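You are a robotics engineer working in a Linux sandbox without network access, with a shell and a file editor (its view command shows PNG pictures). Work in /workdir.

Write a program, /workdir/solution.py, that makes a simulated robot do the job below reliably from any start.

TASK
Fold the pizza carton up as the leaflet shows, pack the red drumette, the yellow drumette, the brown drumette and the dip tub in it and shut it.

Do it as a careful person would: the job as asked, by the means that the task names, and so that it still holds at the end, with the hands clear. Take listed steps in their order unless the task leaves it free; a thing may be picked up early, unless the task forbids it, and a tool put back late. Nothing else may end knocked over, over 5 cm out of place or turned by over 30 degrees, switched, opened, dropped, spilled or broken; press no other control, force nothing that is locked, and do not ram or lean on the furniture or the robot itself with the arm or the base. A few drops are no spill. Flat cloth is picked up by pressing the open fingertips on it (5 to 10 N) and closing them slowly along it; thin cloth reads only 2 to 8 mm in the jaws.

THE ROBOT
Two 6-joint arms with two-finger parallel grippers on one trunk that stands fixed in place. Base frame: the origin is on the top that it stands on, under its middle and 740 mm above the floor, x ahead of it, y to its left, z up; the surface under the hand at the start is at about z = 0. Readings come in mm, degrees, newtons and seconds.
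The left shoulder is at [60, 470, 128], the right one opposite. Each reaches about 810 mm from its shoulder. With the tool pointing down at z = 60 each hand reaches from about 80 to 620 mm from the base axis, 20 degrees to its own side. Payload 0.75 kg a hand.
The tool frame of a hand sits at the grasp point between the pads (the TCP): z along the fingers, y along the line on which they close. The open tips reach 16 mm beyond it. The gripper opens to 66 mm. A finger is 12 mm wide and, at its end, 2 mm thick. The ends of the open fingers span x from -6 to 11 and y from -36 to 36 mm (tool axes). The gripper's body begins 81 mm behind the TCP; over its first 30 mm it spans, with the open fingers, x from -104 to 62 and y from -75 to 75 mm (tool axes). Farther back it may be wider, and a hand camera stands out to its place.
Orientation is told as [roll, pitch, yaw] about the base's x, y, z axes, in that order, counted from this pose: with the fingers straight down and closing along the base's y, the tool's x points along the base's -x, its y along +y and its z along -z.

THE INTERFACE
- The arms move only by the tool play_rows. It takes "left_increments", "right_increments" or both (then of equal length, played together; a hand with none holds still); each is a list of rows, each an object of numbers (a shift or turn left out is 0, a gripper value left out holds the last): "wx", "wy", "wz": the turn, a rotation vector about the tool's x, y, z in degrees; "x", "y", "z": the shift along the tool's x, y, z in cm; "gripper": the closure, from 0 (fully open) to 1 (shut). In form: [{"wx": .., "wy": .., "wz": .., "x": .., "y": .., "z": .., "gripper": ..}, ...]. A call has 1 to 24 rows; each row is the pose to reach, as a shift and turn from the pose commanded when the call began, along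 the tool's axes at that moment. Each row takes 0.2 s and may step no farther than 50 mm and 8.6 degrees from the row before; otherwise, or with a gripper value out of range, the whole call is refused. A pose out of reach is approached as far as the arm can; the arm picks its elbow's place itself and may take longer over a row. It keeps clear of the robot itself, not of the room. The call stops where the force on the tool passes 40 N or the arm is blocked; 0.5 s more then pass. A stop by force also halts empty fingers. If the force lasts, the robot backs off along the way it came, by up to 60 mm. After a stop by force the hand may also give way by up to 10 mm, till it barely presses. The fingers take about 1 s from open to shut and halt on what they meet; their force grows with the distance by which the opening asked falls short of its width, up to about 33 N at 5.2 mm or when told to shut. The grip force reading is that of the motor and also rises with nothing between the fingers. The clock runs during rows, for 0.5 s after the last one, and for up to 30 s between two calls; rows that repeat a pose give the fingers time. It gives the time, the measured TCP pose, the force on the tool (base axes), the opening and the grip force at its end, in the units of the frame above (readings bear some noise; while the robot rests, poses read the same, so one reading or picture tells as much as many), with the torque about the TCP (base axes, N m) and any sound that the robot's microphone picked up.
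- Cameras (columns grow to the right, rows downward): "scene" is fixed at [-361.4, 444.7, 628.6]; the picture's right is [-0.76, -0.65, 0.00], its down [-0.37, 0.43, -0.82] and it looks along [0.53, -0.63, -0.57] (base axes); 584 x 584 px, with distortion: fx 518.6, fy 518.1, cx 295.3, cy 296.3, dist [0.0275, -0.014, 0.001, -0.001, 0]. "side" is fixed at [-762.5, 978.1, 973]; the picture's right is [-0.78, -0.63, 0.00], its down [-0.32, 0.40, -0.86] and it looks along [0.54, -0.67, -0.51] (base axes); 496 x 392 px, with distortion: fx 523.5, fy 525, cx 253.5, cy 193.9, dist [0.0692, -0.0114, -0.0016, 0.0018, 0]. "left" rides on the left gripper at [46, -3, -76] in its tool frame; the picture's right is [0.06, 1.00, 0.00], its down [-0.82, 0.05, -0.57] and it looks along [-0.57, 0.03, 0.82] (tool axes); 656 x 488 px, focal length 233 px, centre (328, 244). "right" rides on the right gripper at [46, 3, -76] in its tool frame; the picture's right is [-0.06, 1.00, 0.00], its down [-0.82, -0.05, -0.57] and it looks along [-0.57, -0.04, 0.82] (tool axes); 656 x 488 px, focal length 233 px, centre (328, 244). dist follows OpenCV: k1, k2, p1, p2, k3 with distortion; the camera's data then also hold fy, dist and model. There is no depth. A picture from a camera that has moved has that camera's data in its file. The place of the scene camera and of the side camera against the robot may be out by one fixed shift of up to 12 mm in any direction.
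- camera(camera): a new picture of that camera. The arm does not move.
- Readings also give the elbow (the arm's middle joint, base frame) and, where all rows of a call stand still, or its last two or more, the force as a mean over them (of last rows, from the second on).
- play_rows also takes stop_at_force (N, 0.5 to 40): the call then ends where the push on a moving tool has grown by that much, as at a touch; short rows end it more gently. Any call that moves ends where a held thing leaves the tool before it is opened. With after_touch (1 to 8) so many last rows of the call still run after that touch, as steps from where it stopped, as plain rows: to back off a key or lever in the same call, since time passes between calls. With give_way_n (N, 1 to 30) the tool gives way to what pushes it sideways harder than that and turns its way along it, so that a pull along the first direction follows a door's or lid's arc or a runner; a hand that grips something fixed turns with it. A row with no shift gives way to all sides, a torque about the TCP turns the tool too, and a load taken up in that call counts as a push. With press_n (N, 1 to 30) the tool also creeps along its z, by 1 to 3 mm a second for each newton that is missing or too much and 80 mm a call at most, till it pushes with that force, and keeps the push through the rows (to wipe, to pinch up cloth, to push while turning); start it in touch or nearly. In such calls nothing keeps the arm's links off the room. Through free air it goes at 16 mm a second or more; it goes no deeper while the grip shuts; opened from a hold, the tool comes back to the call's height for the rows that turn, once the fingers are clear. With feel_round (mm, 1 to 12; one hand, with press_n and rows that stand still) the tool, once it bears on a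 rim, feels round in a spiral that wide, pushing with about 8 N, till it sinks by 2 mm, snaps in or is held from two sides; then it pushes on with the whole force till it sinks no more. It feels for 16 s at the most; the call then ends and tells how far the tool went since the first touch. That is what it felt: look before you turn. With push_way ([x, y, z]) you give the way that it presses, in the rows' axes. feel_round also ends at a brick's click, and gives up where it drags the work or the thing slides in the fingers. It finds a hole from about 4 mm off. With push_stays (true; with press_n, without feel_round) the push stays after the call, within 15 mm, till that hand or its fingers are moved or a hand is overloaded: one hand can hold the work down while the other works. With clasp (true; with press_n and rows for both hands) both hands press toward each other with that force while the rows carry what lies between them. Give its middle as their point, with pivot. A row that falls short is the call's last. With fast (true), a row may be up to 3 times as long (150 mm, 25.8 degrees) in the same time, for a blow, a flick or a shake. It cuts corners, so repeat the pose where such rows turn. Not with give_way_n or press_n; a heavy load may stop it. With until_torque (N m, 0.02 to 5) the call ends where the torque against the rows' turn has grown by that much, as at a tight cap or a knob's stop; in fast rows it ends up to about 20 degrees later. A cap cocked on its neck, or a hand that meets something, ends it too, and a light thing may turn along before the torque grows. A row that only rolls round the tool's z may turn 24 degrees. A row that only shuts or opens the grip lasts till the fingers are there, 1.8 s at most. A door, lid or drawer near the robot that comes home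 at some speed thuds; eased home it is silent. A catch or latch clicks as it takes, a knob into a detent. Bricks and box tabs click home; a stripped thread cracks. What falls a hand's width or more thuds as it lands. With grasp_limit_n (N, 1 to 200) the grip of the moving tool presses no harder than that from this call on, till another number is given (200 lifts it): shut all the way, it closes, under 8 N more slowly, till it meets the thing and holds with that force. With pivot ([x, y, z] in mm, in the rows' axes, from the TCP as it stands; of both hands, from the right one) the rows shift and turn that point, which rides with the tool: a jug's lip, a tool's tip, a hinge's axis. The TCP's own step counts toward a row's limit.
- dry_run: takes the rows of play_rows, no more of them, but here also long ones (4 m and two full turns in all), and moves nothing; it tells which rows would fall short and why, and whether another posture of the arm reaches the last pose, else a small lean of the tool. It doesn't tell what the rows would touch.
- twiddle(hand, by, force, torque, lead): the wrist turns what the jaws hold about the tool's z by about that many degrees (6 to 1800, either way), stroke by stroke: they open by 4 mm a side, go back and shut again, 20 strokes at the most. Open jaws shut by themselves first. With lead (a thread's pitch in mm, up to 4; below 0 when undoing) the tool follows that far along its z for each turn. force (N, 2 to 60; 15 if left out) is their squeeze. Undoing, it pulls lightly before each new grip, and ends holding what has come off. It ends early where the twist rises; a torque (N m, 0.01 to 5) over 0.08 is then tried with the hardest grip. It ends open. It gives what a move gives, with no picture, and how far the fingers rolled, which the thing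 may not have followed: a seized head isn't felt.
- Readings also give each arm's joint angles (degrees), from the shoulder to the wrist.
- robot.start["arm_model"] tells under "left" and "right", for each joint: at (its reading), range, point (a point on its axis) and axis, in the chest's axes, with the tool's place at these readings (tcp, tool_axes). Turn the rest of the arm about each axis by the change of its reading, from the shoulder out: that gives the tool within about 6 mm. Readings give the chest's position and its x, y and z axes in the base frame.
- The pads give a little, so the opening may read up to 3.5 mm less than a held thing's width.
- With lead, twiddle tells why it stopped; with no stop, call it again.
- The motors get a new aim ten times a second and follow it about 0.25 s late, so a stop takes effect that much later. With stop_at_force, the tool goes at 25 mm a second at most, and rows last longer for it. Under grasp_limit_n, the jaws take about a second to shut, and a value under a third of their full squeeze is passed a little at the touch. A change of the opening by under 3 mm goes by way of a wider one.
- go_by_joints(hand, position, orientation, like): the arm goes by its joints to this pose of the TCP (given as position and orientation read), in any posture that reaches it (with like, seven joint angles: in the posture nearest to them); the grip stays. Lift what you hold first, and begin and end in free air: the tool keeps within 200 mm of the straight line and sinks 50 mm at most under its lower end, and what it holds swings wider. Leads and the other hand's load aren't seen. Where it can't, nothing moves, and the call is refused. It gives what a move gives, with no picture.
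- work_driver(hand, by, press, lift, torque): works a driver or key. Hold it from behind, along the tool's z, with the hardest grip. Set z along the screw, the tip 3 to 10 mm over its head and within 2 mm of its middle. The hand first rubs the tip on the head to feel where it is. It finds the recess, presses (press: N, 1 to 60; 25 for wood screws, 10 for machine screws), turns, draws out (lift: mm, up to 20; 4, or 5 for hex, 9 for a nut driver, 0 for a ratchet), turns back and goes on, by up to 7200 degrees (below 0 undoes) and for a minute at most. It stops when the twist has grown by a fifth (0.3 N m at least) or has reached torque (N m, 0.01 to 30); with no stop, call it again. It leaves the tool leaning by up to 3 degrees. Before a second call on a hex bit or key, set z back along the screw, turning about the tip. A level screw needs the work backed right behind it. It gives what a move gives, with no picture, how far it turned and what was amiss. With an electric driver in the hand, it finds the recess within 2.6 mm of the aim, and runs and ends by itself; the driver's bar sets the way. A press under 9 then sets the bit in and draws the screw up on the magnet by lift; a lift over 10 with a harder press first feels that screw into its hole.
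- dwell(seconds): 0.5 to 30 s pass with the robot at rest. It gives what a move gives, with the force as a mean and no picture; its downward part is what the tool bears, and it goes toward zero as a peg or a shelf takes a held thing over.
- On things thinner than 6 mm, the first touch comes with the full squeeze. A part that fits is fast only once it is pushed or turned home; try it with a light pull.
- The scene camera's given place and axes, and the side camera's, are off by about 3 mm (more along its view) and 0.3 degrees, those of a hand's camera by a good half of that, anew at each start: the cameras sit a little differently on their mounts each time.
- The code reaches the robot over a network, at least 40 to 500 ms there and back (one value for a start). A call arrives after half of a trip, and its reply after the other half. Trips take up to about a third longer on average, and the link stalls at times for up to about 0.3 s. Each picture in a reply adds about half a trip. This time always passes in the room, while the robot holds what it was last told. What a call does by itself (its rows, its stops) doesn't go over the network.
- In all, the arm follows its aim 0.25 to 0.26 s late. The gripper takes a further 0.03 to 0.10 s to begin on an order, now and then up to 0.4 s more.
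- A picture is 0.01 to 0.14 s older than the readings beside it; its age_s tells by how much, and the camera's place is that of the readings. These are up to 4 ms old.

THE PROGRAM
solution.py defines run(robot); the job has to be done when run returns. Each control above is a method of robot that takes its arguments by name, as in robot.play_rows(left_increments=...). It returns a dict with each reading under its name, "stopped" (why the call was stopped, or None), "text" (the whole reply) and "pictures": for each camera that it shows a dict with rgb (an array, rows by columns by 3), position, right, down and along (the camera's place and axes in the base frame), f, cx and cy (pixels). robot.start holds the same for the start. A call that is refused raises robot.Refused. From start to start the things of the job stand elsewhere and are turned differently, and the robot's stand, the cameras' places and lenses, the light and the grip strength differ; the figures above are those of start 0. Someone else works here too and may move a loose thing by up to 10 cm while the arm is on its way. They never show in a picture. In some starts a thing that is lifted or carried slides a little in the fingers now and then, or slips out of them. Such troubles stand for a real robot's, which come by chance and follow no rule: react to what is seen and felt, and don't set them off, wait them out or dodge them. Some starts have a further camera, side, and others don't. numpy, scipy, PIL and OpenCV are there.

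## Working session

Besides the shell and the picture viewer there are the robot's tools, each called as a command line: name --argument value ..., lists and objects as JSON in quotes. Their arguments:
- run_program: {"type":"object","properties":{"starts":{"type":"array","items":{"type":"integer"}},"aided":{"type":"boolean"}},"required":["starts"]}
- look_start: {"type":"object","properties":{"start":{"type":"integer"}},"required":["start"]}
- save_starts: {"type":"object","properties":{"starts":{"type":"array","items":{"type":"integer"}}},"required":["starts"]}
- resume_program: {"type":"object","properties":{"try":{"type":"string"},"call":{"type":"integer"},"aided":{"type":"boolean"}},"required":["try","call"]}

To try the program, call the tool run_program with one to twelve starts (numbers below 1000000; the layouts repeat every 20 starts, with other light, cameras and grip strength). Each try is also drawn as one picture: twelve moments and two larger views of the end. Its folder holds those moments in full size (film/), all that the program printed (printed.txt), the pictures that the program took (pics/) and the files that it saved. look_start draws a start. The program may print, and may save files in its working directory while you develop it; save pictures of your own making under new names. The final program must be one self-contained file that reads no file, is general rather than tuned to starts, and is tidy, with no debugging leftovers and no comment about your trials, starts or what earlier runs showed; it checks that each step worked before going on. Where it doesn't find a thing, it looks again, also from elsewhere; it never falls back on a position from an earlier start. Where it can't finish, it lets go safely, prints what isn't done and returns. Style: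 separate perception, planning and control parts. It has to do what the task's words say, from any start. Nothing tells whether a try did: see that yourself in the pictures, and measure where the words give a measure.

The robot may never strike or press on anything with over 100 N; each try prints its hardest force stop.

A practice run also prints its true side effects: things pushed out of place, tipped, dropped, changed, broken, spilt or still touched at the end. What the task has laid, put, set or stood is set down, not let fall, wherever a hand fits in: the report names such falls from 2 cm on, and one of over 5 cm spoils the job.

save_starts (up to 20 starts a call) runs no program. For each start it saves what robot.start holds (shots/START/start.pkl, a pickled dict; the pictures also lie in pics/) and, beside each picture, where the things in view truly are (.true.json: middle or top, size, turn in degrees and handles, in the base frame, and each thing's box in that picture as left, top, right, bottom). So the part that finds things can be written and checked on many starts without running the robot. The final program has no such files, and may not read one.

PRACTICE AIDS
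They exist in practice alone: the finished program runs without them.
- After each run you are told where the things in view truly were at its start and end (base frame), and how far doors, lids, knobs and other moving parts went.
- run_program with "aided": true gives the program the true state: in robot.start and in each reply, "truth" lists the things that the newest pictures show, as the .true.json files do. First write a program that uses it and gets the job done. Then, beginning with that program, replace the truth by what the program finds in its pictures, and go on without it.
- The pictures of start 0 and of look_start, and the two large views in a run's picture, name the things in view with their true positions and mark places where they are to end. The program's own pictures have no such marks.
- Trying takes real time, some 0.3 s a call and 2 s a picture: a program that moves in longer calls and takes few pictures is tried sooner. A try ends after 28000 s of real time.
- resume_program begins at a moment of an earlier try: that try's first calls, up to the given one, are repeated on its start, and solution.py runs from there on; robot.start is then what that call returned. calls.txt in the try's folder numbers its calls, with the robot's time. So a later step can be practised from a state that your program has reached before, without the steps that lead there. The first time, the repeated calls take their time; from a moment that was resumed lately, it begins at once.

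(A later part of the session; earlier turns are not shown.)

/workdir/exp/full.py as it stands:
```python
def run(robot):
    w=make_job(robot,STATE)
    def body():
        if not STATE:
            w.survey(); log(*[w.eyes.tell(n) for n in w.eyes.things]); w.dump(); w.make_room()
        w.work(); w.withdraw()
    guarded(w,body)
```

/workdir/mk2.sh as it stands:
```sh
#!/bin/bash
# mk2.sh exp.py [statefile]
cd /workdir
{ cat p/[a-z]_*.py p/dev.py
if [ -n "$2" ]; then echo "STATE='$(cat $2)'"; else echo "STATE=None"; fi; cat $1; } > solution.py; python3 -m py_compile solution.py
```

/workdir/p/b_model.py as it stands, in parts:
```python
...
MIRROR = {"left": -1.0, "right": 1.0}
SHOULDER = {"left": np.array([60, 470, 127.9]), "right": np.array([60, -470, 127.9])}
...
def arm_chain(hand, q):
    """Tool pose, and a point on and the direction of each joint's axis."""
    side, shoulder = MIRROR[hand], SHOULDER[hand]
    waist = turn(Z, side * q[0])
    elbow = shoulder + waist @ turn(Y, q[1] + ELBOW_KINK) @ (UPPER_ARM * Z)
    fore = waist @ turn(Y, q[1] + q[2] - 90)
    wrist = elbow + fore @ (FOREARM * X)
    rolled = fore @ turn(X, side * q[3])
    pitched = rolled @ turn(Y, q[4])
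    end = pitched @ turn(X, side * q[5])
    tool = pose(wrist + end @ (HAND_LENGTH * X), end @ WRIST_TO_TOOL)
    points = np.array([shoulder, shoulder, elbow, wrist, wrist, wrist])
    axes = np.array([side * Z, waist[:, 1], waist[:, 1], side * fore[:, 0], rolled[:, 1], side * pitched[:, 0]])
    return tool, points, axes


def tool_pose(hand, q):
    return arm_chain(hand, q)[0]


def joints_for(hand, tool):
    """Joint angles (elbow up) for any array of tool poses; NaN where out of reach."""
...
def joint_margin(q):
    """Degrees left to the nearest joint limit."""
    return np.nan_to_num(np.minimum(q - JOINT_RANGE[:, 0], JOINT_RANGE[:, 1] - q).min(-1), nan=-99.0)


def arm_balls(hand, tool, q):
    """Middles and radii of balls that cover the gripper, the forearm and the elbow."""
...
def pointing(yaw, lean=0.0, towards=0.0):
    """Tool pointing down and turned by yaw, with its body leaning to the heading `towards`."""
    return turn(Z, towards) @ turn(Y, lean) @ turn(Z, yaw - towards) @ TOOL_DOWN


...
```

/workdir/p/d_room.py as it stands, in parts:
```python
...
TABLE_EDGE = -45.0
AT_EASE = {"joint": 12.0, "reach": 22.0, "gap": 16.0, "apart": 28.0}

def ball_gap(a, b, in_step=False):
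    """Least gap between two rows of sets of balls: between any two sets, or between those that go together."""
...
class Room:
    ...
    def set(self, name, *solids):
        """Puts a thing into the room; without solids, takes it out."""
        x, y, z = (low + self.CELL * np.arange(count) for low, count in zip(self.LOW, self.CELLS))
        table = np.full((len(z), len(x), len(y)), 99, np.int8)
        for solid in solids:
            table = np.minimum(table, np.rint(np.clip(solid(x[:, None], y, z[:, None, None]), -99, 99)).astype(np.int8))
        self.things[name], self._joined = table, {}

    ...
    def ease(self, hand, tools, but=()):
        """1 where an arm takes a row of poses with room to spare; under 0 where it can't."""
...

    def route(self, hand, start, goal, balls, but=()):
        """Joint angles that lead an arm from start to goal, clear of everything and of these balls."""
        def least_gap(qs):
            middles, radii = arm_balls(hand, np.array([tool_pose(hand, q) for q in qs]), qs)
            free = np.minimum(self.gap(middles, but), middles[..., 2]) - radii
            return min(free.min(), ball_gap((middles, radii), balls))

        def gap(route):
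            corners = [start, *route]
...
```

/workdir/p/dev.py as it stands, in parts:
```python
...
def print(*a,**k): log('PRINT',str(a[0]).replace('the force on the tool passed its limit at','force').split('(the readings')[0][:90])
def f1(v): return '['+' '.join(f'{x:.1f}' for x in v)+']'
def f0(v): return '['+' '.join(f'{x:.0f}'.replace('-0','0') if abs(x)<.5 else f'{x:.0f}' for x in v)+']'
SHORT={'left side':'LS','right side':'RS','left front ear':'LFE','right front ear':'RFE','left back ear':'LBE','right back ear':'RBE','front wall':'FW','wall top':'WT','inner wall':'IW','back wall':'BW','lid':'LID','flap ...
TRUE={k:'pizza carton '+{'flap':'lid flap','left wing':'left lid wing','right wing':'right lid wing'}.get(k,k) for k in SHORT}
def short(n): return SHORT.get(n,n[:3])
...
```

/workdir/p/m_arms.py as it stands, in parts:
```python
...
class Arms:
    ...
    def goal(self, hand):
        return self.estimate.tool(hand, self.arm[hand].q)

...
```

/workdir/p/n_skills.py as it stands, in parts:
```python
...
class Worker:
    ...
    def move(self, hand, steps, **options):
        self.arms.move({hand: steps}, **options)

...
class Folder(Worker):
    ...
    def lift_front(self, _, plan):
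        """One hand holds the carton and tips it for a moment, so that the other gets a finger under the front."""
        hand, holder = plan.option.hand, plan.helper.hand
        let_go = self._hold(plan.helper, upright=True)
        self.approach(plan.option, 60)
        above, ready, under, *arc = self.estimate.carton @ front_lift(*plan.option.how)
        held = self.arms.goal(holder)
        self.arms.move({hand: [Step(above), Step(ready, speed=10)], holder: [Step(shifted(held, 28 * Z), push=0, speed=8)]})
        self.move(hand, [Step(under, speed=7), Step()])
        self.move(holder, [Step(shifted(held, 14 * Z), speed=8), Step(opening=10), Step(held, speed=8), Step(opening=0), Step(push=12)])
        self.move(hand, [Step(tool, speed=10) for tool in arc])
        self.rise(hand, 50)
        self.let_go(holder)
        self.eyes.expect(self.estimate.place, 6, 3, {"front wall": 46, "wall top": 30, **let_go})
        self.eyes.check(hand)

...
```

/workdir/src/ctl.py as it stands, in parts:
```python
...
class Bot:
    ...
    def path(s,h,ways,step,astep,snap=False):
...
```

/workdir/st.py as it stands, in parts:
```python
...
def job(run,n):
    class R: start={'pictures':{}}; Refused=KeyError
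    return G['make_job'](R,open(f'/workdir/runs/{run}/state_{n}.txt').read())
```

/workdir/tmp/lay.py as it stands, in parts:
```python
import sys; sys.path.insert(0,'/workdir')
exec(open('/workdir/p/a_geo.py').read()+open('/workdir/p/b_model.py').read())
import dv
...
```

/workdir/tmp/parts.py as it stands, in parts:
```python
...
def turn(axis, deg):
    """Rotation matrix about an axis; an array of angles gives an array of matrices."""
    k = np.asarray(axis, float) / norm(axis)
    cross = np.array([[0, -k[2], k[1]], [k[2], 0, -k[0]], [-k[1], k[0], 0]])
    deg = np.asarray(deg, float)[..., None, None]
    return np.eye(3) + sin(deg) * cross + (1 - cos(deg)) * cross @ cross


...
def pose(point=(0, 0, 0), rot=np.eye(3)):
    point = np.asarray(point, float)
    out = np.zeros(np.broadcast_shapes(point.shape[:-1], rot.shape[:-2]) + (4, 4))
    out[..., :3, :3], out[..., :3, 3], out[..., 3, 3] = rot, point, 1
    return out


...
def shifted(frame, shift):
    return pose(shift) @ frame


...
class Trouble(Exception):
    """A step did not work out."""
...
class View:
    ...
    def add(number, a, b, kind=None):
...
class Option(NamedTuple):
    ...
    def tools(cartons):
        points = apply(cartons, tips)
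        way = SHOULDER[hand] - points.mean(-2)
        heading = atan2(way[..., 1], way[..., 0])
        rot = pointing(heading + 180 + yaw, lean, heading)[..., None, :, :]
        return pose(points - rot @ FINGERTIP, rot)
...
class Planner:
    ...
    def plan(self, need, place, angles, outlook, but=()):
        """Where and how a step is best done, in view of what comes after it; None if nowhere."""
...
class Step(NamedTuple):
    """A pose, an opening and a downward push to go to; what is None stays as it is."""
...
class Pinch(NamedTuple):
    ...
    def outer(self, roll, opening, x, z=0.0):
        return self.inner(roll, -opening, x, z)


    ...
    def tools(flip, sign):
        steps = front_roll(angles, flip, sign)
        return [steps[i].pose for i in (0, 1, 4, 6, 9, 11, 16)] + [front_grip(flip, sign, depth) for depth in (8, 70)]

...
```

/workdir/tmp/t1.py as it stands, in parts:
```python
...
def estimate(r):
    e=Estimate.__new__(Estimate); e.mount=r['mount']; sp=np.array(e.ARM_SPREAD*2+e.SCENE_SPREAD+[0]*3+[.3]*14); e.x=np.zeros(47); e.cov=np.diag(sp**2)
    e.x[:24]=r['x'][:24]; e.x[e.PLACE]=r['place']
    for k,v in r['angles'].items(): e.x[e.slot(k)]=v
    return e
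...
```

```bash
cd /workdir && cat p/c_t_view.py p/c_u_carton.py p/c_v_things.py; cat st.py sim.py tmp/fake.py
```

```text
# ======================================================================================
# Perception: pictures
# ======================================================================================

TABLE = np.array([[-40, -580], [700, 600]])


class View:
    """A picture, with its brightness and tints counted from those of the table and the card on it."""

    def __init__(self, name, picture, estimate):
        self.name, self.picture, self.estimate, self.given = name, picture, estimate, read_camera(picture)
        red, green, blue = np.moveaxis(np.log(cv2.GaussianBlur(picture["rgb"].astype(np.float32), (0, 0), 0.6) + 3), 2, 0)
        tints = np.dstack([(red + green + blue) / 3, red - blue, red - green])
        spots = self.on_plane(np.dstack(np.indices(red.shape)[::-1]), 0.0)[..., :2]
        self.on_table = ((TABLE[0] < spots) & (spots < TABLE[1])).all(-1)
        samples = tints[self.on_table][::31]
        wood = samples[(samples[:, 0] > 4.15) & (0.18 < samples[:, 1]) & (samples[:, 1] < 0.62)]
        wood = np.vstack([wood, np.tile([4.7, 0.4, 0.18], (60, 1))])
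        self.light, self.warmth, self.redness = np.moveaxis(tints - np.median(wood, 0).astype(np.float32), 2, 0)
        light, warmth = (cv2.GaussianBlur(layer, (0, 0), 1.0) for layer in (self.light, self.warmth))
        self.brown = warmth > -0.19 + 0.3 * np.clip(-light - 0.3, 0, 1.3)
        self.robot = cv2.morphologyEx((~self.brown & (light < -0.3)).astype(np.uint8), cv2.MORPH_OPEN, np.ones((4, 4))) > 0
        self.layers = np.dstack([self.light, self.redness - 0.15 * self.warmth, self.brown, ~self.robot]).astype(np.float32)
        self.colours = functools.cache(lambda colour: colour_map(self, colour).astype(np.float32))

    def camera(self, x=None):
        return self.estimate.camera(self.name, self.given, x)

    def pixels(self, points):
        """(column, row) of points in the camera's frame; far outside the picture for those that it can't see."""
        picture = self.picture
        x, y = np.moveaxis(points[..., :2] / np.maximum(points[..., 2:], 1e-3), -1, 0)
        k1, k2, p1, p2, k3 = picture.get("dist", np.zeros(5))
        r2 = np.minimum(x * x + y * y, 1.5)
        scale = 1 + r2 * (k1 + r2 * (k2 + r2 * k3))
        x, y = x * scale + 2 * p1 * x * y + p2 * (r2 + 2 * x * x), y * scale + 2 * p2 * x * y + p1 * (r2 + 2 * y * y)
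        pixels = np.stack([picture["f"] * x + picture["cx"], picture.get("fy", picture["f"]) * y + picture["cy"]], -1) - 0.5
        return np.where(points[..., 2:] > 15, np.clip(pixels, -3000, 3000), -3000)

    def on_plane(self, pixels, height):
        """Where the rays through pixels come down to a height, the lens's distortion aside."""
        camera, picture = self.camera(), self.picture
        slopes = (pixels + 0.5 - [picture["cx"], picture["cy"]]) / picture["f"]
        rays = slopes @ camera[:3, :2].T + camera[:3, 2]
        return camera[:3, 3] + rays * (camera[2, 3] - height) / np.maximum(-rays[..., 2:], 1e-3)

    def shows(self, pixels):
        return ((pixels > 2) & (pixels < np.array(self.light.shape[::-1]) - 3)).all(-1)


def sample(image, pixels):
    """An image's values at any array of pixels; 0 outside it."""
    count = pixels.size // 2
    rows = np.resize(pixels.astype(np.float32), (count // 4096 + 1, 4096, 2))
    values = cv2.remap(image, rows, None, cv2.INTER_LINEAR).reshape(-1, *image.shape[2:])
    return values[:count].reshape(*pixels.shape[:-1], *image.shape[2:])


# ======================================================================================
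# Perception: the carton, from its edges and creases
# ======================================================================================

RIM, CREASE, SLOT = range(3)
PIXEL_STEP = 0.5
WALL_TOP = list(PANELS).index("wall top")  # seen from inside, its two creases look like one

# How a kind of line looks: the weights of these cues in the log of its odds.
#                      none  thin  tint  dashed shaded lighter wide  redder sharp
#                            dip   step         inside inside  dip          step
LOOKS = np.array([[-2.7, 1.0, 2.6, 0.4, 0.5, 1.5, 0.5, 2.6, 1.3],  # slot
                  [-2.6, 3.8, 1.2, -4.1, -0.1, 1.7, 2.2, -3.2, 0.6],  # flat crease
                  [-1.4, 1.5, 0.6, -0.5, 1.9, -1.0, 1.2, -1.5, 1.5],  # inner corner
                  [-1.7, 0.9, 2.5, 1.8, -1.0, 0.5, 0.6, -1.1, 0.5],  # cut face, raised
                  [-1.6, -0.1, 2.5, -0.6, -0.6, 3.6, 1.8, -0.6, 0.8],  # cut face on the table
                  [-1.6, 0.3, 3.1, -0.5, -0.8, 0.6, 0.7, -0.7, 0.9],  # outline, raised
                  [-2.9, 1.0, 2.1, -0.3, 2.9, -4.4, 1.5, 0.2, 0.6],  # foot of a wall
                  [-1.9, -0.9, 4.9, -0.4, -0.7, 2.6, 1.3, -1.4, 0.8]])  # outline on the table
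MAP_CORNER, MAP_SIZE = np.array([-150, -200]), np.array([300, 550])


def _panel_map():
    """For each mm of the flat blank, the number of the panel there, or -1."""
    numbers = np.full(MAP_SIZE[::-1], -1, np.int16)
    for number, panel in enumerate(PANELS.values()):
        cv2.fillPoly(numbers, [np.rint(16 * (panel["outline"] - MAP_CORNER)).astype(np.int32)], number, shift=4)
    return numbers


PANEL_MAP = _panel_map()


def panel_at(points):
    x, y = np.moveaxis(np.clip(np.rint(points - MAP_CORNER), 0, MAP_SIZE - 1).astype(int), -1, 0)
    return PANEL_MAP[y, x]


def _marks():
    """Short pieces of the blank's lines: their panel, the one next to it, kind, middle, half length and inward way."""
    marks = []

    def add(number, a, b, kind=None):
        count, inward = max(1, round(norm(b - a) / 24)), (b - a)[::-1] * [-1, 1] / norm(b - a)
        for middle in np.linspace(a, b, 2 * count + 1)[1::2] if norm(b - a) > 12 else []:
            inward = inward if panel_at(middle + 2 * inward) == number else -inward
            beyond = number if kind else panel_at(middle - 1.4 * inward)
            if beyond <= number:
                marks.append((number, beyond if beyond >= 0 else number, kind or (CREASE if 0 <= beyond < number else RIM),
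                              [*middle, 0], [*(b - a) / (2 * count), 0], [*inward, 0]))

    for number, panel in enumerate(PANELS.values()):
        for a, b in zip(panel["outline"], np.roll(panel["outline"], 1, 0)):
            add(number, a, b)
    for sign in (1, -1):
        add(0, np.array([34 * sign, -79.3]), np.array([67 * sign, -79.3]), SLOT)
    return [np.array(column) for column in zip(*marks)]


MARK_PANEL, MARK_PARENT, MARK_KIND, MARK_MIDDLE, MARK_HALF, MARK_INWARD = _marks()


def panels_in_view(view, x):
    """The panels' poses in the camera's frame, for a row of states."""
    return np.array([inv(view.camera(state)) @ flat_pose(state[Estimate.PLACE]) @ np.array(list(panel_frames(view.estimate.angles(state)).values()))
                     for state in x])


def carry(frames, points):
    return (frames[..., :3, :3] @ points[..., None])[..., 0] + frames[..., :3, 3]


class Lines:
    """The marks that a camera sees of the carton in any of a row of states, as dark bands or as outlines."""

    def __init__(self, view, states, wanted=True):
        frames = panels_in_view(view, states)
        eye = inv(frames)[..., :3, 3]
        facing = (eye - [0, 0, CARD / 2])[..., 2]
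        inside, parent_inside = facing[:, MARK_PANEL] > 0, facing[:, MARK_PARENT] > 0
        bent = np.clip(np.c_[np.zeros(len(states)), states[:, Estimate.ANGLES]][:, MARK_PANEL], 0, 110)
        cut_face = (MARK_KIND == RIM) & (((eye[:, MARK_PANEL] - MARK_MIDDLE) * MARK_INWARD).sum(-1) < 0)
        groove = (MARK_KIND == SLOT) | (MARK_KIND == CREASE) & inside & parent_inside

        # A line lies along a face's border; a band reaches across the cut face, or to both sides of a groove.
        spot = MARK_MIDDLE + CARD * Z * np.where(cut_face, 0.5, inside)[..., None]
        spot = spot + MARK_INWARD * (groove * CARD / 2 * np.tan(np.radians(bent / 2)))[..., None]
        across = np.where(cut_face[..., None], CARD / 2 * Z, 1.8 * MARK_INWARD * groove[..., None])
        own = frames[:, MARK_PANEL]
        middle = carry(own, spot)
        centre, a, b, edge, within = (view.pixels(carry(own, spot + way)) for way in (0, -MARK_HALF, MARK_HALF, across, 10 * MARK_INWARD))
        length = norm(b - a, axis=-1) + 1e-6
        normal = (b - a)[..., ::-1] * [-1, 1] / length[..., None]
        depth = ((within - centre) * normal).sum(-1)
        seen = wanted & view.shows(a) & view.shows(b) & (length > 6) & (cut_face | (np.abs(depth) > 1.2))
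        seen &= (MARK_KIND == RIM) | groove & inside & (MARK_PANEL != WALL_TOP) | ~inside & (bent > 25)

        state, mark = np.nonzero(seen)
        eyes, ends = eye[state], carry(inv(frames)[state], middle[seen][:, None])
        share = (CARD / 2 - ends[..., 2]) / (eyes[..., 2] - ends[..., 2])
        hidden = (panel_at((ends + share[..., None] * (eyes - ends))[..., :2]) == np.arange(len(PANELS))) & (share > 0) & (share < 1)
        hidden[np.arange(len(mark)), MARK_PANEL[mark]] = False
        seen[state, mark] = ~hidden.any(-1)

        self.view, (self.state, self.mark) = view, np.nonzero(seen)
        self.spot, self.centre, self.half = spot[seen], centre[seen], (b - a)[seen] / 2
        self.normal = (normal * np.where(depth < 0, -1, 1)[..., None])[seen]
        self.width = np.abs(((edge - centre) * normal).sum(-1))[seen]
        raised = carry((inv(frames[:, :1]) @ frames)[:, MARK_PANEL], spot)[..., 2] > 5
        kinds = [MARK_KIND == SLOT, groove & (bent < 8), groove, cut_face & raised, cut_face, raised, MARK_KIND == CREASE]
        self.looks = LOOKS[np.select(kinds, range(len(kinds)), len(kinds))[seen]]
        self.weight = np.minimum(length[seen] / 16, 1)
        self.scale = view.picture["f"] / middle[seen][:, 2]

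    def slopes(self, states):
        """How far each line lies across from where it is now, in each of these states."""
        moved = self.view.pixels(carry(panels_in_view(self.view, states)[:, MARK_PANEL[self.mark]], self.spot))
        return ((moved - self.centre) * self.normal).sum(-1).T

    def evidence(self, offsets):
        """For each line, shifted by each offset: the log of the odds that it is there; 0 where it would be hidden."""
        across = np.arange(offsets[0] - 15, offsets[-1] + 15, PIXEL_STEP)
        strips = sample(self.view.layers, self.centre[:, None, None] + self.half[:, None, None] * np.linspace(-0.9, 0.9, 11)[:, None, None]
                        + self.normal[:, None, None] * across[:, None])
        dashes = np.minimum(np.abs(np.diff(strips[..., 0], axis=1)), 0.25).mean(1)
        sums, rows = np.cumsum(np.dstack([strips.mean(1), dashes]), 1), np.arange(len(strips))[:, None]

        def mean(near, far):
            first, last = (np.rint((offsets + bound - across[0]) / PIXEL_STEP).astype(int) for bound in (near, far))
            return (sums[rows, last] - sums[rows, first - 1]) / (last - first + 1)[..., None]

        # Five strips side by side, the line's own in the middle, from the outside to the inside.
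        w = np.clip(self.width, 0.5, 7)[:, None]
        light, tint, brown, free, dashes = np.moveaxis(np.array([
            mean(-w - 7, -w - 3), mean(-w - 2.5, -w - 1), mean(-w, w), mean(w + 1, w + 2.5), mean(w + 3, w + 7)]), -1, 0)
        cues = np.tanh([((light[1] + light[3]) / 2 - light[2]) / 0.04, np.abs(tint[1] - tint[3]) / 0.03,
                        (dashes[2] - dashes[::4].max(0)) / 0.04, (light[4] - light[3]) / 0.15, (light[3] - light[2]) / 0.25,
                        (light[::4].min(0) - light[2]) / 0.05, (tint[2] - tint[::4].max(0)) / 0.02,
                        (np.abs(light[1] - light[3]) - np.abs(light[::4] - light[1:4:2]).max(0)) / 0.08])
        odds = self.looks[:, :1] + np.einsum("lc,clo->lo", self.looks[:, 1:], cues)
        return np.clip(0.7 * odds, -0.8, 2.0) * self.weight[:, None] * (free[1:4].min(0) > 0.85) * (brown[3] > 0.6)


def best_match(slopes, offsets, evidence, noise, start, rng, count=240):
    """Finds the state (in units of its spread) at which the lines fall on most evidence. Many guesses go through
    the lines one by one, each as a Kalman filter that draws one of the line's peaks, or none."""
    rows = np.arange(len(slopes))[:, None]
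    peaks = np.where(evidence >= ndimage.maximum_filter1d(evidence, 5, axis=1), evidence, -9)
    best = np.argsort(-peaks, 1)[:, :5]
    spots = offsets[best] + slopes @ start[:, None]
    masses = np.maximum(np.exp(peaks[rows, best]) - 1, 0) * noise[:, None]
    floor = np.exp(np.minimum(ndimage.minimum_filter1d(evidence, 17, axis=1), 0))

    def at(table, lines, z):
        return table[lines, np.clip(np.rint(((z - start) @ slopes[lines].T - offsets[0]) / PIXEL_STEP).astype(int), 0, len(offsets) - 1)]

    z, cov, logs = np.zeros((count, slopes.shape[1])), np.tile(np.eye(slopes.shape[1]), (count, 1, 1)), np.zeros(count)
    for line in np.argsort(-masses.max(1) / noise * rng.uniform(0.2, 1, len(noise))):
        pull = cov @ slopes[line]
        spread = pull @ slopes[line] + noise[line] ** 2
        miss = spots[line] - (z @ slopes[line])[:, None]
        odds = np.c_[masses[line] * np.exp(-miss ** 2 / (2 * spread[:, None])) / np.sqrt(spread[:, None]), at(floor, line, z)].cumsum(1)
        drawn = (odds < odds[:, -1:] * rng.random((count, 1))).sum(1)
        gain = pull * ((drawn < 5) / spread)[:, None]
        z += gain * miss[np.arange(count), drawn % 5][:, None]
        cov -= gain[:, :, None] * pull[:, None, :]
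        logs += 0.4 * np.log(odds[:, -1])
        shares = np.exp(logs - logs.max())
        if shares.sum() ** 2 < 0.3 * count * (shares ** 2).sum():
            kept = np.searchsorted(shares.cumsum() / shares.sum(), (np.arange(count) + 0.5) / count)
            z, cov, logs = z[kept], cov[kept], np.zeros(count)
    scores = at(ndimage.maximum_filter1d(evidence, 3, axis=1), rows[:, 0], z).sum(1) - 0.5 * (z ** 2).sum(1)
    return z[scores.argmax()], cov[scores.argmax()], scores.max()


def align(views, prior, cov, rng, wanted=True, reaches=(44, 6)):
    """Fits the state to the pictures: (state, its covariance, score)."""
    values, ways = np.linalg.eigh(cov)
    root = ways * np.sqrt(np.maximum(values, 0))
    z, found = np.zeros(len(prior)), (prior, cov, 0.0)
    for reach in reaches:
        x, offsets = prior + root @ z, np.arange(-reach, reach + 0.1, PIXEL_STEP)
        seen = [lines for lines in (Lines(view, x[None], wanted) for view in views) if len(lines.mark)]
        if not seen:
            break
        slopes = np.vstack([lines.slopes(x + 0.01 * root.T) for lines in seen]) / 0.01
        evidence = np.vstack([lines.evidence(offsets) for lines in seen])
        noise = np.concatenate([0.6 + 0.35 * lines.scale + 0.25 * lines.width for lines in seen])
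        useful = evidence.any(1)
        _, sizes, basis = np.linalg.svd(slopes[useful] / noise[useful, None], full_matrices=False)
        basis = basis[sizes > 0.3]
        if not len(basis):
            break
        part, part_cov, score = best_match(slopes[useful] @ basis.T, offsets, evidence[useful], noise[useful], basis @ z, rng)
        z = part @ basis
        found = prior + root @ z, cov - root @ basis.T @ (np.eye(len(basis)) - part_cov) @ basis @ root.T, score
    return found


def support(views, x):
    """For each panel, the evidence of its own lines at this state, and their number."""
    sums = np.zeros((2, len(PANELS)))
    for lines in (Lines(view, x[None]) for view in views):
        if len(lines.mark):
            evidence = lines.evidence(np.arange(-1, 1.1, PIXEL_STEP)).max(1)
            sums += [np.bincount(MARK_PANEL[lines.mark], values, len(PANELS)) for values in (evidence, lines.weight * (evidence != 0))]
    return sums


def match_quality(views, x):
    evidence, count = support(views, x).sum(1)
    return evidence / (count + 8)


def fit_carton(views, estimate, moved, before, rng):
    """Aligns the carton: (quality, state, covariance). Where a panel's lines aren't borne out, other angles are
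    tried for it, also with the other moved panels as they were before."""
    def in_doubt(panel):
        evidence, count = support(views, best)[:, list(PANELS).index(panel)]
        return evidence < 1.1 * max(count, 3) if panel in moved else count > 3 and evidence < 0.2 * count

    def worth(fit):
        return fit[2] - np.minimum(np.abs(fit[0] - estimate.x)[estimate.ANGLES] / 5, 6).sum()

    x, cov, score = align(views, estimate.x, estimate.cov, rng)
    best, slots = x, [estimate.slot(panel) for panel in moved]
    for panel in filter(in_doubt, estimate.CREASES) if match_quality(views, x) > 0.1 else []:
        slot = estimate.slot(panel)
        near, bases = 2 * cov, np.array([best, best])
        near[[*slots, slot], [*slots, slot]] += 16
        bases[1, slots] = before[slots]
        guesses = np.repeat(bases[:1 + (np.delete(np.abs(bases[1] - best), slot).max() > 15)], 12, 0)
        guesses[:, slot] = np.resize([best[slot], *range(3, 140, 13)], len(guesses))
        best = max((align(views, guess, near, rng, reaches=(20,)) for guess in guesses), key=worth)[0]
    changed = estimate.ANGLES.start + np.nonzero(np.abs(best - x)[estimate.ANGLES] > 5)[0]
    if len(changed):
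        prior, spread = estimate.x.copy(), estimate.cov.copy()
        prior[changed] = best[changed]
        spread[changed, changed] += 16
        x, cov, _ = max((x, cov, score), align(views, prior, spread, rng), key=worth)
    return match_quality(views, x), x, cov


# ======================================================================================
# Perception: the loose things, from their outlines and colours
# ======================================================================================

TUB = "dip tub"
DRUMETTES = ("red drumette", "yellow drumette", "brown drumette")
DISH_FLOOR = 4.0
LEAFLET_SIZE, LEAFLET_RIDGE = (420, 193, 265), 55.0
AROUND = np.arange(0, 360, 22.5)


def _club(*sections):
    return np.vstack([np.c_[np.full(len(AROUND), x), radius * cos(AROUND), 14 + 0.77 * radius * sin(AROUND)] for x, radius in sections])


def _disc(radius, *heights):
    return np.vstack([np.c_[radius * cos(AROUND), radius * sin(AROUND), np.full(len(AROUND), z)] for z in heights])


def _corners(xs, ys, z):
    return np.array(list(itertools.product(xs, ys, [z])), float)


# Each thing as convex parts in its own frame, with their colours; a later part covers an earlier one.
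SHAPES = {name: [(_club((-41, 3), (-38, 10), (-32, 15.5), (-22, 18), (-10, 16.5), (19, 7.5)), name),
                 (_club((15, 7), (34, 8.2), (40.5, 5.5)), name)] for name in DRUMETTES}
SHAPES[TUB] = [(_disc(26, 28, 33), "blue"), (_disc(20.5, 33), "white")]
SHAPES["dish"] = [(np.vstack([_disc(14, 11) + corner for corner in _corners((-48.5, 48.5), (-86, 86), 0)]), "dish")]
SHAPES["leaflet"] = [(_corners((-210, 210), (-96, 96), 5), "leaflet"),
                     (np.vstack([_corners((-210, 210), [-96], 0), _corners((-210, 210), [LEAFLET_RIDGE], 265)]), "leaflet")]
FACE_AREA = {**dict.fromkeys(DRUMETTES, 2000), TUB: 2100, "dish": 25000}


def colour_map(view, colour):
    """1 where a pixel has a colour, -1 where it hasn't, 0 where that can't be told."""
    def above(layer, level, width):
        return np.clip((layer - level) / width, -1, 1)

    light, red, yellow = view.light, view.redness, view.warmth - view.redness
    if colour in ("dish", "leaflet"):
        pale = ndimage.binary_fill_holes(~view.brown & ~view.robot)
        for name in DRUMETTES if colour == "dish" else ():
            pale |= view.colours(name) > 0
        return np.where(pale, view.on_table, -1.0 * view.brown)
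    match = np.min({
        "red drumette": lambda: [above(red, 0.62, 0.12)],
        "yellow drumette": lambda: [above(yellow, 0.45, 0.1), above(light, -1.3, 0.2)],
        "brown drumette": lambda: [above(red - np.maximum(yellow, 0), 0.13, 0.08), above(-red, -0.72, 0.1), above(-light, 0.45, 0.15),
                                   above(light, -2.2, 0.2)],
        "blue": lambda: [above(-red, 0.28, 0.06), above(light, -1.4, 0.2)],
        "white": lambda: [above(-view.warmth, 0.25, 0.08), above(light, -0.3, 0.15)],
    }[colour](), 0)
    return np.where(view.robot & (match < 0), 0, match) * (1.5 if colour == "blue" else 1)


def thing_scores(views, name, poses):
    """For each pose of a thing: the sum of the right colours within its outlines, and the most that it could be."""
    sums = np.zeros((2, len(poses)))
    for view in views:
        frames, shrink = inv(view.camera()) @ poses, 3 if name == "leaflet" else 1
        points = [apply(frames, part) for part, _ in SHAPES[name]]
        maps = [view.colours(colour)[shrink // 2::shrink, shrink // 2::shrink] for _, colour in SHAPES[name]]
        outlines = [(view.pixels(np.maximum(part, [-np.inf, -np.inf, 16])) + 0.5) / shrink - 0.5 for part in points]
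        every = np.concatenate(outlines, 1)
        lows, highs = (np.clip(corner, 0, maps[0].shape[::-1]).astype(int) for corner in (every.min(1), every.max(1) + 2))
        for i in np.nonzero((highs > lows).all(1) & (points[0][..., 2].max(1) > 40))[0]:
            window = np.s_[lows[i, 1]:highs[i, 1], lows[i, 0]:highs[i, 0]]
            labels = np.zeros(maps[0][window].shape, np.uint8)
            for label, outline in enumerate(outlines, 1):
                cv2.fillConvexPoly(labels, cv2.convexHull((8 * (outline[i] - lows[i])).astype(np.int32)), label, shift=3)
            for label, colours in enumerate(maps, 1):
                values = colours[window][labels == label]
                sums[:, i] += values.sum(), np.abs(values).sum()
    return sums


def fit_thing(views, name, guesses):
    """Improves the best of the guessed places: (pose, share of its outlines that has the right colour, their area)."""
    def poses(places):
        return shifted(flat_pose(places), DISH_FLOOR * (name in DRUMETTES) * Z)

    def scores(places):
        return thing_scores(views, name, poses(places))

    ways = np.vstack([np.zeros(3), np.eye(3), -np.eye(3)]) * [1, 1, {TUB: 0, "leaflet": 0.4, "dish": 0.7}.get(name, 2)]
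    fits = []
    for place in guesses[np.argsort(-scores(guesses)[0])[:4]] * [1, 1, name != TUB]:
        step = 16.0 if name in ("leaflet", "dish") else 6.0
        while step > 0.5:
            best = scores(place + step * ways)[0].argmax()
            place, step = place + step * ways[best], step if best else step / 2
        fits.append(place)
    sums = scores(np.array(fits))
    best = sums[0].argmax()
    return poses(fits[best]), 0.5 + 0.5 * sums[0, best] / max(sums[1, best], 1), sums[1, best]


def colour_spots(view, colour, height):
    """Where the strongest patches of a colour lie over the table."""
    patches = cv2.GaussianBlur(np.maximum(view.colours(colour), 0) * view.on_table, (0, 0), 8)
    rows, columns = np.nonzero((patches == ndimage.maximum_filter(patches, 15)) & (patches > 0.02))
    return view.on_plane(np.c_[columns, rows][np.argsort(-patches[rows, columns])[:6]], height)


def places_around(spots, radius):
    """Places in a ring round each spot, turned in all ways."""
    return (spots[:, None] * [1, 1, 0] + np.c_[_disc(radius, 0)[:, :2], AROUND]).reshape(-1, 3)


def sight_thing(views, name, spots):
    """The best sighting of a small thing or of the dish, near these spots or wherever its colour shows; or None."""
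    sightings = []
    for view in views:
        guesses = [*spots] if name == "dish" else [*spots, *colour_spots(view, SHAPES[name][0][1], 33 if name == TUB else 18)]
        if guesses:
            found, share, area = fit_thing([view], name, places_around(np.array(guesses), 14))
            full = FACE_AREA[name] * (view.picture["f"] / norm(view.camera()[:3, 3] - found[:3, 3])) ** 2
            if share > {"dish": 0.8, TUB: 0.7}.get(name, 0.6) and area > max(0.25 * full, 60):
                sightings.append(((share - 0.5) * area, found))
    return max(sightings, key=lambda sighting: sighting[0])[1] if sightings else None


def leaflet_places():
    """Places all over the table at which the leaflet shows its face to the robot."""
    places = np.array(list(itertools.product(range(100, 700, 50), range(-500, 501, 50), range(0, 360, 15))), float)
    return places[cos(places[:, 2] + 90 - atan2(places[:, 1], places[:, 0])) > 0.2]


def blank_places(view, count):
    """The places at which the flat blank's outline best parts card from wood, which is redder."""
    cell, pad = 8.0, 46
    x, y = (np.arange(low - pad * cell, high + pad * cell, cell) for low, high in TABLE.T)
    points = np.stack(np.meshgrid(x, y, [CARD], indexing="ij"), -1).reshape(-1, 3)
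    brown = view.brown.astype(np.float32)
    smooth = cv2.GaussianBlur(np.dstack([view.layers[..., 1] * brown, brown]), (0, 0), 2.0)
    tint, cover = sample(smooth, view.pixels(apply(inv(view.camera()), points))).reshape(len(x), len(y), 2).transpose(2, 0, 1)
    tint = sliding_window_view(np.where(cover > 0.8, tint, np.nan), (len(x) - 2 * pad, len(y) - 2 * pad))
    outer = panel_at(MARK_MIDDLE[:, :2] - 11 * MARK_INWARD[:, :2]) < 0
    yaws, scores = np.arange(0, 360, 3), []
    for yaw in yaws:
        inside, outside = (np.rint(apply(flat_pose([0, 0, yaw]), (MARK_MIDDLE + far * MARK_INWARD)[outer]) / cell).astype(int).T + pad for far in (10, -10))
        scores.append(np.nansum(np.tanh((tint[outside[0], outside[1]] - tint[inside[0], inside[1]]) / 0.025), 0))
    scores = np.array(scores)
    peaks = np.argwhere(scores == ndimage.maximum_filter(scores, 7, mode="wrap"))
    turns, rows, columns = peaks[np.argsort(-scores[tuple(peaks.T)])[:count]].T
    return np.c_[x[rows + pad], y[columns + pad], yaws[turns]]
# loads a dumped state offline
from off import *
import base64,os,glob
os.makedirs('/workdir/tmp/fk',exist_ok=True); _c=os.getcwd(); os.chdir('/workdir/tmp/fk'); exec(open('/workdir/p/dev.py').read(),G); os.chdir(_c)
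def job(run,n):
    class R: start={'pictures':{}}; Refused=KeyError
    return G['make_job'](R,open(f'/workdir/runs/{run}/state_{n}.txt').read())
# offline walk through the whole job with ideal outcomes
import sys,time,dv
from off import *
def layout(i):
    th=dv.truth(i)
    if i==14:
        th['oblong dish']=dict(centre=[318,0,6],yaw=0)
        for n,y,a in(('red',62,0),('yellow',0,180),('brown',-61,0)): th[n+' drumette']=dict(centre=[318,y,18],yaw=a,foot_top_z=[4,32])
    return th
def make(i):
    th=layout(i); pl=lambda t:[*t['centre'][:2],t['yaw']]
    things={n:pose([*t['centre'][:2],t['foot_top_z'][0]],turn(Z,t['yaw'] if n!=TUB else 0)) for n,t in th.items() if n in BERTHS}
    D=flat_pose(pl(th['oblong dish']))
    for n,y,a in(('red',62,0),('yellow',0,180),('brown',-61,0)): things.setdefault(n+' drumette',D@pose((0,y,4),turn(Z,a)))
    room=Room(); room.set('leaflet',leaflet_solid(flat_pose(pl(th['leaflet'])))); room.set('dish',block(pl(th['oblong dish']),(125,200,34)))
    P=Planner(room,leaflet_stages(lambda n:picks(room,n,things[n]))); P.th=th; P.things=things
    return P,np.array(pl(th['pizza carton']))
def short(n): return ''.join(x[0] for x in n.split()).upper() if ' ' in n else n
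STROKES={'side':((10,20),(35,12),(70,3)),'wing':((8,20),(27,12),(40,12),(70,3),(96,2)),'flap':((8,20),(27,12),(45,12))}
def walk(i,draw=None):
    P,place=make(i); out=[]; t0=time.time(); legs=0; done=[]; angles=shape_after([])
    total=P.outlook([])[place_number(place)]; t1=time.time()
    while P.pending(done):
        st,_=P.next_stage(done,place); n=st.name; nxt=P.outlook([*done,st])
        for a,drift in STROKES.get(n.split()[-1],[(None,0)]):
            need=st.need(angles)
            for k in range(9):
                pts=carton_points(angles); p=P.plan(need,place,angles,nxt)
                if p is None: out.append(f'**{short(n)} NONE'); break
                if len(p.way)==1:
                    if p.ease<.55: out.append(f'({short(n)} {p.ease:.2f})')
                    break
                try: pl,h=P.leg(p.way,pts,holds(angles))
                except Trouble: out.append(f'**NOLEG'); pl=p.way
                place=pl[-1].copy(); legs+=1; out.append(short(n)+f0(pl[-1]) if np.allclose(pl[-1],p.way[-1]) else '.')
            if draw: draw(P,place,angles,n,p)
            if drift: place-=drift*(flat_pose(place)@crease_frame(n,angles))[:3,0]; angles[n]=a
        angles.update(st.leaves); done.append(st)
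    print(i,f'{t1-t0:.0f}+{time.time()-t1:.0f}s cost {total:.0f} legs {legs}',' '.join(out),flush=True)
if __name__=='__main__':
    for i in sys.argv[1:]: walk(int(i))
# dry run against a robot that does nothing: catches coding slips up to the first touch
import sys,runpy,os; sys.path.insert(0,'/workdir'); import dv
i=int(sys.argv[1]); st=dv.start(i); st['truth']=list(dv.truth(i).values())
class R:
    start=st; Refused=RuntimeError; n=0
    def __getattr__(s,k):
        def f(**a):
            R.n+=1
            if R.n>int(sys.argv[2]): raise RuntimeError('enough')
            return {**st,'stopped':None}
        return f
os.makedirs('/workdir/tmp/fk',exist_ok=True); os.chdir('/workdir/tmp/fk'); runpy.run_path('/workdir/solution.py')['run'](R()); print(open('log.txt').read()[-1500:])
```

```bash
cd /workdir && ls runs | tail -8; for d in runs/085_*; do echo == $d; cat $d/log.txt | cut -c1-3000; echo; done; ls runs/085_start25 | head -50
```

```text
084_start15
084_start19
084_start6
084_start8
084_start9
085_start21
085_start22
085_start25
== runs/085_start21
18 err[5 8 0]; lea[5 7 -1] dip[5 7 0] red[5 8 -2] yel[6 0 8] bro[6 0 -5] dis[3 10 -0]; 22 dip[4 7 0]; 24 dip[4 6 0]; 31 dip[3 7 0]; r[1,20]; 51 LS15; 64 LS29; 77 LS39; 87 LS69; >[180 -160 175]; r[-1,20]; 113 RS12; 125 RS27; 138 RS40; 148 RS70; l[45,20]LS 0.62; 160 RFE68; l[-45,20]RS; 174 LFE67; l[-1,-42,58]RS; 183 RS93?; 192 WT7? RS69; 200 RS88?; 209 WT23 RS69?; l[-1,0,58]RS; 217 RS88; 226 RS67; 234 RS87; 243 RS66; END front wall: no success in 4 tries; done ['LFE'] 243 1301s cpu 214; 

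== runs/085_start22
dump(); w.make_room()
    ~~~~~~~~^^
  File "solution.py", line 2349, in survey
    if self.go_to_see(hand, self.card(), (yaw - 25, yaw, yaw + 25)) and self.sees_carton(hand):
       ~~~~~~~~~~~~~~^^^^^^^^^^^^^^^^^^^^^^^^^^^^^^^^^^^^^^^^^^^^^^
  File "solution.py", line 1933, in go_to_see
    self.reach(hand, tool, FULL_OPENING)
    ~~~~~~~~~~^^^^^^^^^^^^^^^^^^^^^^^^^^
  File "solution.py", line 1919, in reach
    route = self.room.route(hand, self.arms.arm[hand].q, goal, balls)
  File "solution.py", line 969, in route
    found.append(gap(route))
                 ~~~^^^^^^^
  File "solution.py", line 948, in gap
    return least_gap(np.vstack([np.linspace(a, b, int(np.abs(b - a)[:3].max() / 2 + np.abs(b - a)[3:].max() / 6) + 2)
                                                  ~~~^^^^^^^^^^^^^^^^^^^^^^^^^^^^^^^^^^^^^^^^^^^^^^^^^^^^^^^^^^^
ValueError: cannot convert float NaN to integer
; done [] 2 28s cpu 13; 

== runs/085_start25
dip red yel[-2 -2 -5] bro dis lea[5 -4 -1]; 26 dip; 28 dip; 35 dip; r[-1,-20] 0.69; PRINT right side: no free way for the right hand; PRINT right side: no free way for the right hand; PRINT right side: no free way for the right hand; PRINT right side: no free way for the right hand; PRINT right side: no free way for the right hand; PRINT right side: no free way for the right hand; PRINT right side: no free way for the right hand; PRINT right side: no free way for the right hand; PRINT right side: no free way for the right hand; PRINT right side: no free way for the right hand; PRINT right side: no free way for the right hand; PRINT right side: no free way for the right hand; END right side: no success in 12 tries; done [] 59 336s cpu 90; 

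calls.txt
film
film.png
log.txt
pics
printed.txt
rec_0005.pkl
rec_0007.pkl
rec_0010.pkl
rec_0014.pkl
rec_0016.pkl
rec_0018.pkl
rec_0026.pkl
rec_0028.pkl
rec_0035.pkl
rec_0037.pkl
rec_0039.pkl
rec_0041.pkl
rec_0043.pkl
rec_0045.pkl
rec_0047.pkl
rec_0049.pkl
rec_0051.pkl
rec_0053.pkl
rec_0055.pkl
rec_0057.pkl
rec_0059.pkl
solution.py
state_10.txt
state_14.txt
state_16.txt
state_18.txt
state_23.txt
state_37.txt
state_39.txt
state_41.txt
state_43.txt
state_45.txt
state_47.txt
state_49.txt
state_5.txt
state_51.txt
state_53.txt
state_55.txt
state_57.txt
state_59.txt
state_7.txt
```

```bash
cd /workdir && python3 - <<'E'
import re
p='p/b_model.py'; s=open(p).read()
s=s.replace('''    side, shoulder = MIRROR[hand], SHOULDER[hand]
    waist = turn(Z, side * q[0])''','''    side, shoulder, q = MIRROR[hand], SHOULDER[hand], np.moveaxis(q, -1, 0)
    waist = turn(Z, side * q[0])''')
s=s.replace('''    points = np.array([shoulder, shoulder, elbow, wrist, wrist, wrist])
    axes = np.array([side * Z, waist[:, 1], waist[:, 1], side * fore[:, 0], rolled[:, 1], side * pitched[:, 0]])
    return tool, points, axes''','''    axes = [side * Z, waist[..., 1], waist[..., 1], side * fore[..., 0], rolled[..., 1], side * pitched[..., 0]]
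    return tool, [shoulder, shoulder, elbow, wrist, wrist, wrist], axes''')
open(p,'w').write(s)
p='p/d_room.py'; s=open(p).read()
i=s.index('    def route(')
s=s[:i]+'''    def route(self, hand, start, goal, balls):
        """Joint angles that lead an arm from start to goal, clear of everything and of these balls. It is the shortest
        way through a net of stops, whose links are checked as they come into question."""
        def gap(a, b):
            qs = np.linspace(a, b, int(np.abs((b - a) * JOINT_SWEEP).max() / 2) + 2)
            middles, radii = arm_balls(hand, tool_pose(hand, qs), qs)
            return min((np.minimum(self.gap(middles), middles[..., 2]) - radii).min(), ball_gap((middles, radii), balls))

        ends = min(gap(start, start), gap(goal, goal))
        if gap(start, goal) >= min(25.0, ends - 4):
            return [goal]
        shifts = np.array(list(itertools.product((-90, 0, 90), (-110, 0, 110), (50, 120, 200))))
        stops = joints_for(hand, pose(shifts)[:, None] @ tool_pose(hand, np.linspace(start, goal, 4))).reshape(-1, 6)
        tucked = [[q[0], *posture, q[5]] for q in np.linspace(start, goal, 3) for posture in ([-10, 75, 0, 60], [-35, 85, 0, 90])]
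        stops = np.vstack([start, goal, stops[joint_margin(stops) > 4], tucked])
        lengths = cdist(stops * JOINT_SWEEP, stops * JOINT_SWEEP) + 8
        own = np.array([gap(stop, stop) for stop in stops])
        gaps, checked = np.minimum.outer(own, own), set()
        for wanted in (min(25.0, ends - 4), min(12.0, ends - 4), min(4.0, ends - 7)):
            for _ in range(150):
                before, way = csgraph.dijkstra(lengths * (gaps >= wanted), indices=1, return_predecessors=True)[1], [0]
                while before[way[-1]] >= 0:
                    way.append(before[way[-1]])
                for i, j in set(zip(way, way[1:])) - checked:
                    gaps[i, j] = gaps[j, i] = gap(stops[i], stops[j])
                    checked.add((i, j))
                if len(way) == 1:
                    break
                if gaps[way[:-1], way[1:]].min() >= wanted:
                    return stops[way[1:]]
        raise Trouble(f"no free way for the {hand} hand")
'''
s=s.replace('''AT_EASE = {''','''JOINT_SWEEP = np.array([1, 1, 1, 1 / 3, 1 / 3, 1 / 3])  # how much room a joint's turn takes
AT_EASE = {''')
open(p,'w').write(s)
p='p/n_skills.py'; s=open(p).read()
s=s.replace('''        held = self.arms.goal(holder)
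''','''        held = self.arms.goal(holder)
        leaning = plan.helper.tools(self.estimate.carton)[1]  # with the side upright, the front wall would jam under its ear
''')
s=s.replace('''Step(opening=10), Step(held, speed=8), Step(opening=0), Step(push=12)])''','''Step(opening=12), Step(leaning, speed=8, spin=4), Step(opening=0), Step(push=12)])''')
s=s.replace('''        self.move(holder, [Step(shifted(held, 14 * Z), speed=8), Step(opening=12), Step(leaning, speed=8, spin=4), Step(opening=0), Step(push=12)])''','''        self.move(holder, [Step(shifted(held, 14 * Z), speed=8), Step(opening=12), Step(leaning, speed=8, spin=4),
                           Step(opening=0), Step(push=12)])''')
open(p,'w').write(s)
E
cat off.py | head -20; cat > tmp/t.py <<'E'
import sys,time; sys.path.insert(0,'/workdir')
from st import *
w=job('085_start25',37)
np.set_printoptions(precision=0,suppress=True)
a=w.arms.arm['right'].q; 
card=w.card(); m,r=arm_balls('left',w.arms.goal('left'),w.arms.arm['left'].q); balls=np.vstack([m,card]),np.r_[r+10,np.full(len(card),4.)]
t=time.time(); R=w.room.route('right',a,np.array([103,6,110,-4,67,49.]),balls); print(a,time.time()-t); 
for q in R: print(q,tool_pose('right',q)[:3,3])
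rng=np.random.default_rng(0); ts=[];fails=0;ns=[]
for k in range(60):
    qs=[]
    while len(qs)<2:
        T=pose(rng.uniform([-20,-400,50],[450,200,150]),pointing(rng.uniform(0,360),rng.uniform(0,30),rng.uniform(0,360)))
        if w.room.ease('right',T[None,None])[0]>.3 and ball_gap(arm_balls('right',T,joints_for('right',T)),balls)>8: qs.append(joints_for('right',T))
    t=time.time()
    try: ns.append(len(w.room.route('right',*qs,balls)))
    except Trouble: fails+=1; print(qs)
    ts.append(time.time()-t)
print(fails,np.round(np.percentile(ts,[50,90,100])*1000),np.bincount(ns))
E
OMP_NUM_THREADS=1 python3 tmp/t.py
```

```text
import json,pickle,numpy as np,glob
def _load():
    src=''.join(open(f).read() for f in sorted(glob.glob('/workdir/p/[a-z]_*.py')))
    open('/workdir/tmp/parts.py','w').write(src)
    g={}; exec(compile(src,'/workdir/tmp/parts.py','exec'),g); return g
G=_load(); globals().update({k:v for k,v in G.items() if not k.startswith('__')})
f0=lambda v:'['+' '.join(f'{x:.0f}' for x in v)+']'
f1=lambda v:'['+' '.join(f'{x:.1f}' for x in v)+']'
[89. 46. 45.  0. 71. -2.] 0.26089930534362793
[82.  8. 81.  1. 79.  2.] [120. -33. 226.]
[89. -1. 95. -4. 88. 33.] [  84. -126.  209.]
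[103.   6. 110.  -4.  67.  49.] [  -6. -126.   89.]
0 [  4.   6. 112.] [ 0 55  5]
```

```bash
cd /workdir && ./mk2.sh exp/full.py && OMP_NUM_THREADS=1 python3 tmp/fake.py 4 25 | tail -c 400; (OMP_NUM_THREADS=1 nohup python3 sim.py $(seq 0 19) > tmp/sim_all.txt 2>&1 &)
```

```text
res"][name], self.estimate) for name in cameras]
                             ~~~~~~~~~~~~~~~~~^^^^^^^^^^^^^
  File "/workdir/solution.py", line 2521, in call
    r=getattr(s.r,k)(**a); s.n+=1
  File "/workdir/tmp/fake.py", line 9, in f
    if R.n>int(sys.argv[2]): raise RuntimeError('enough')
                             ^^^^^^^^^^^^^^^^^^^^^^^^^^^^
RuntimeError: enough
; done [] 25 49s cpu 52; 
```

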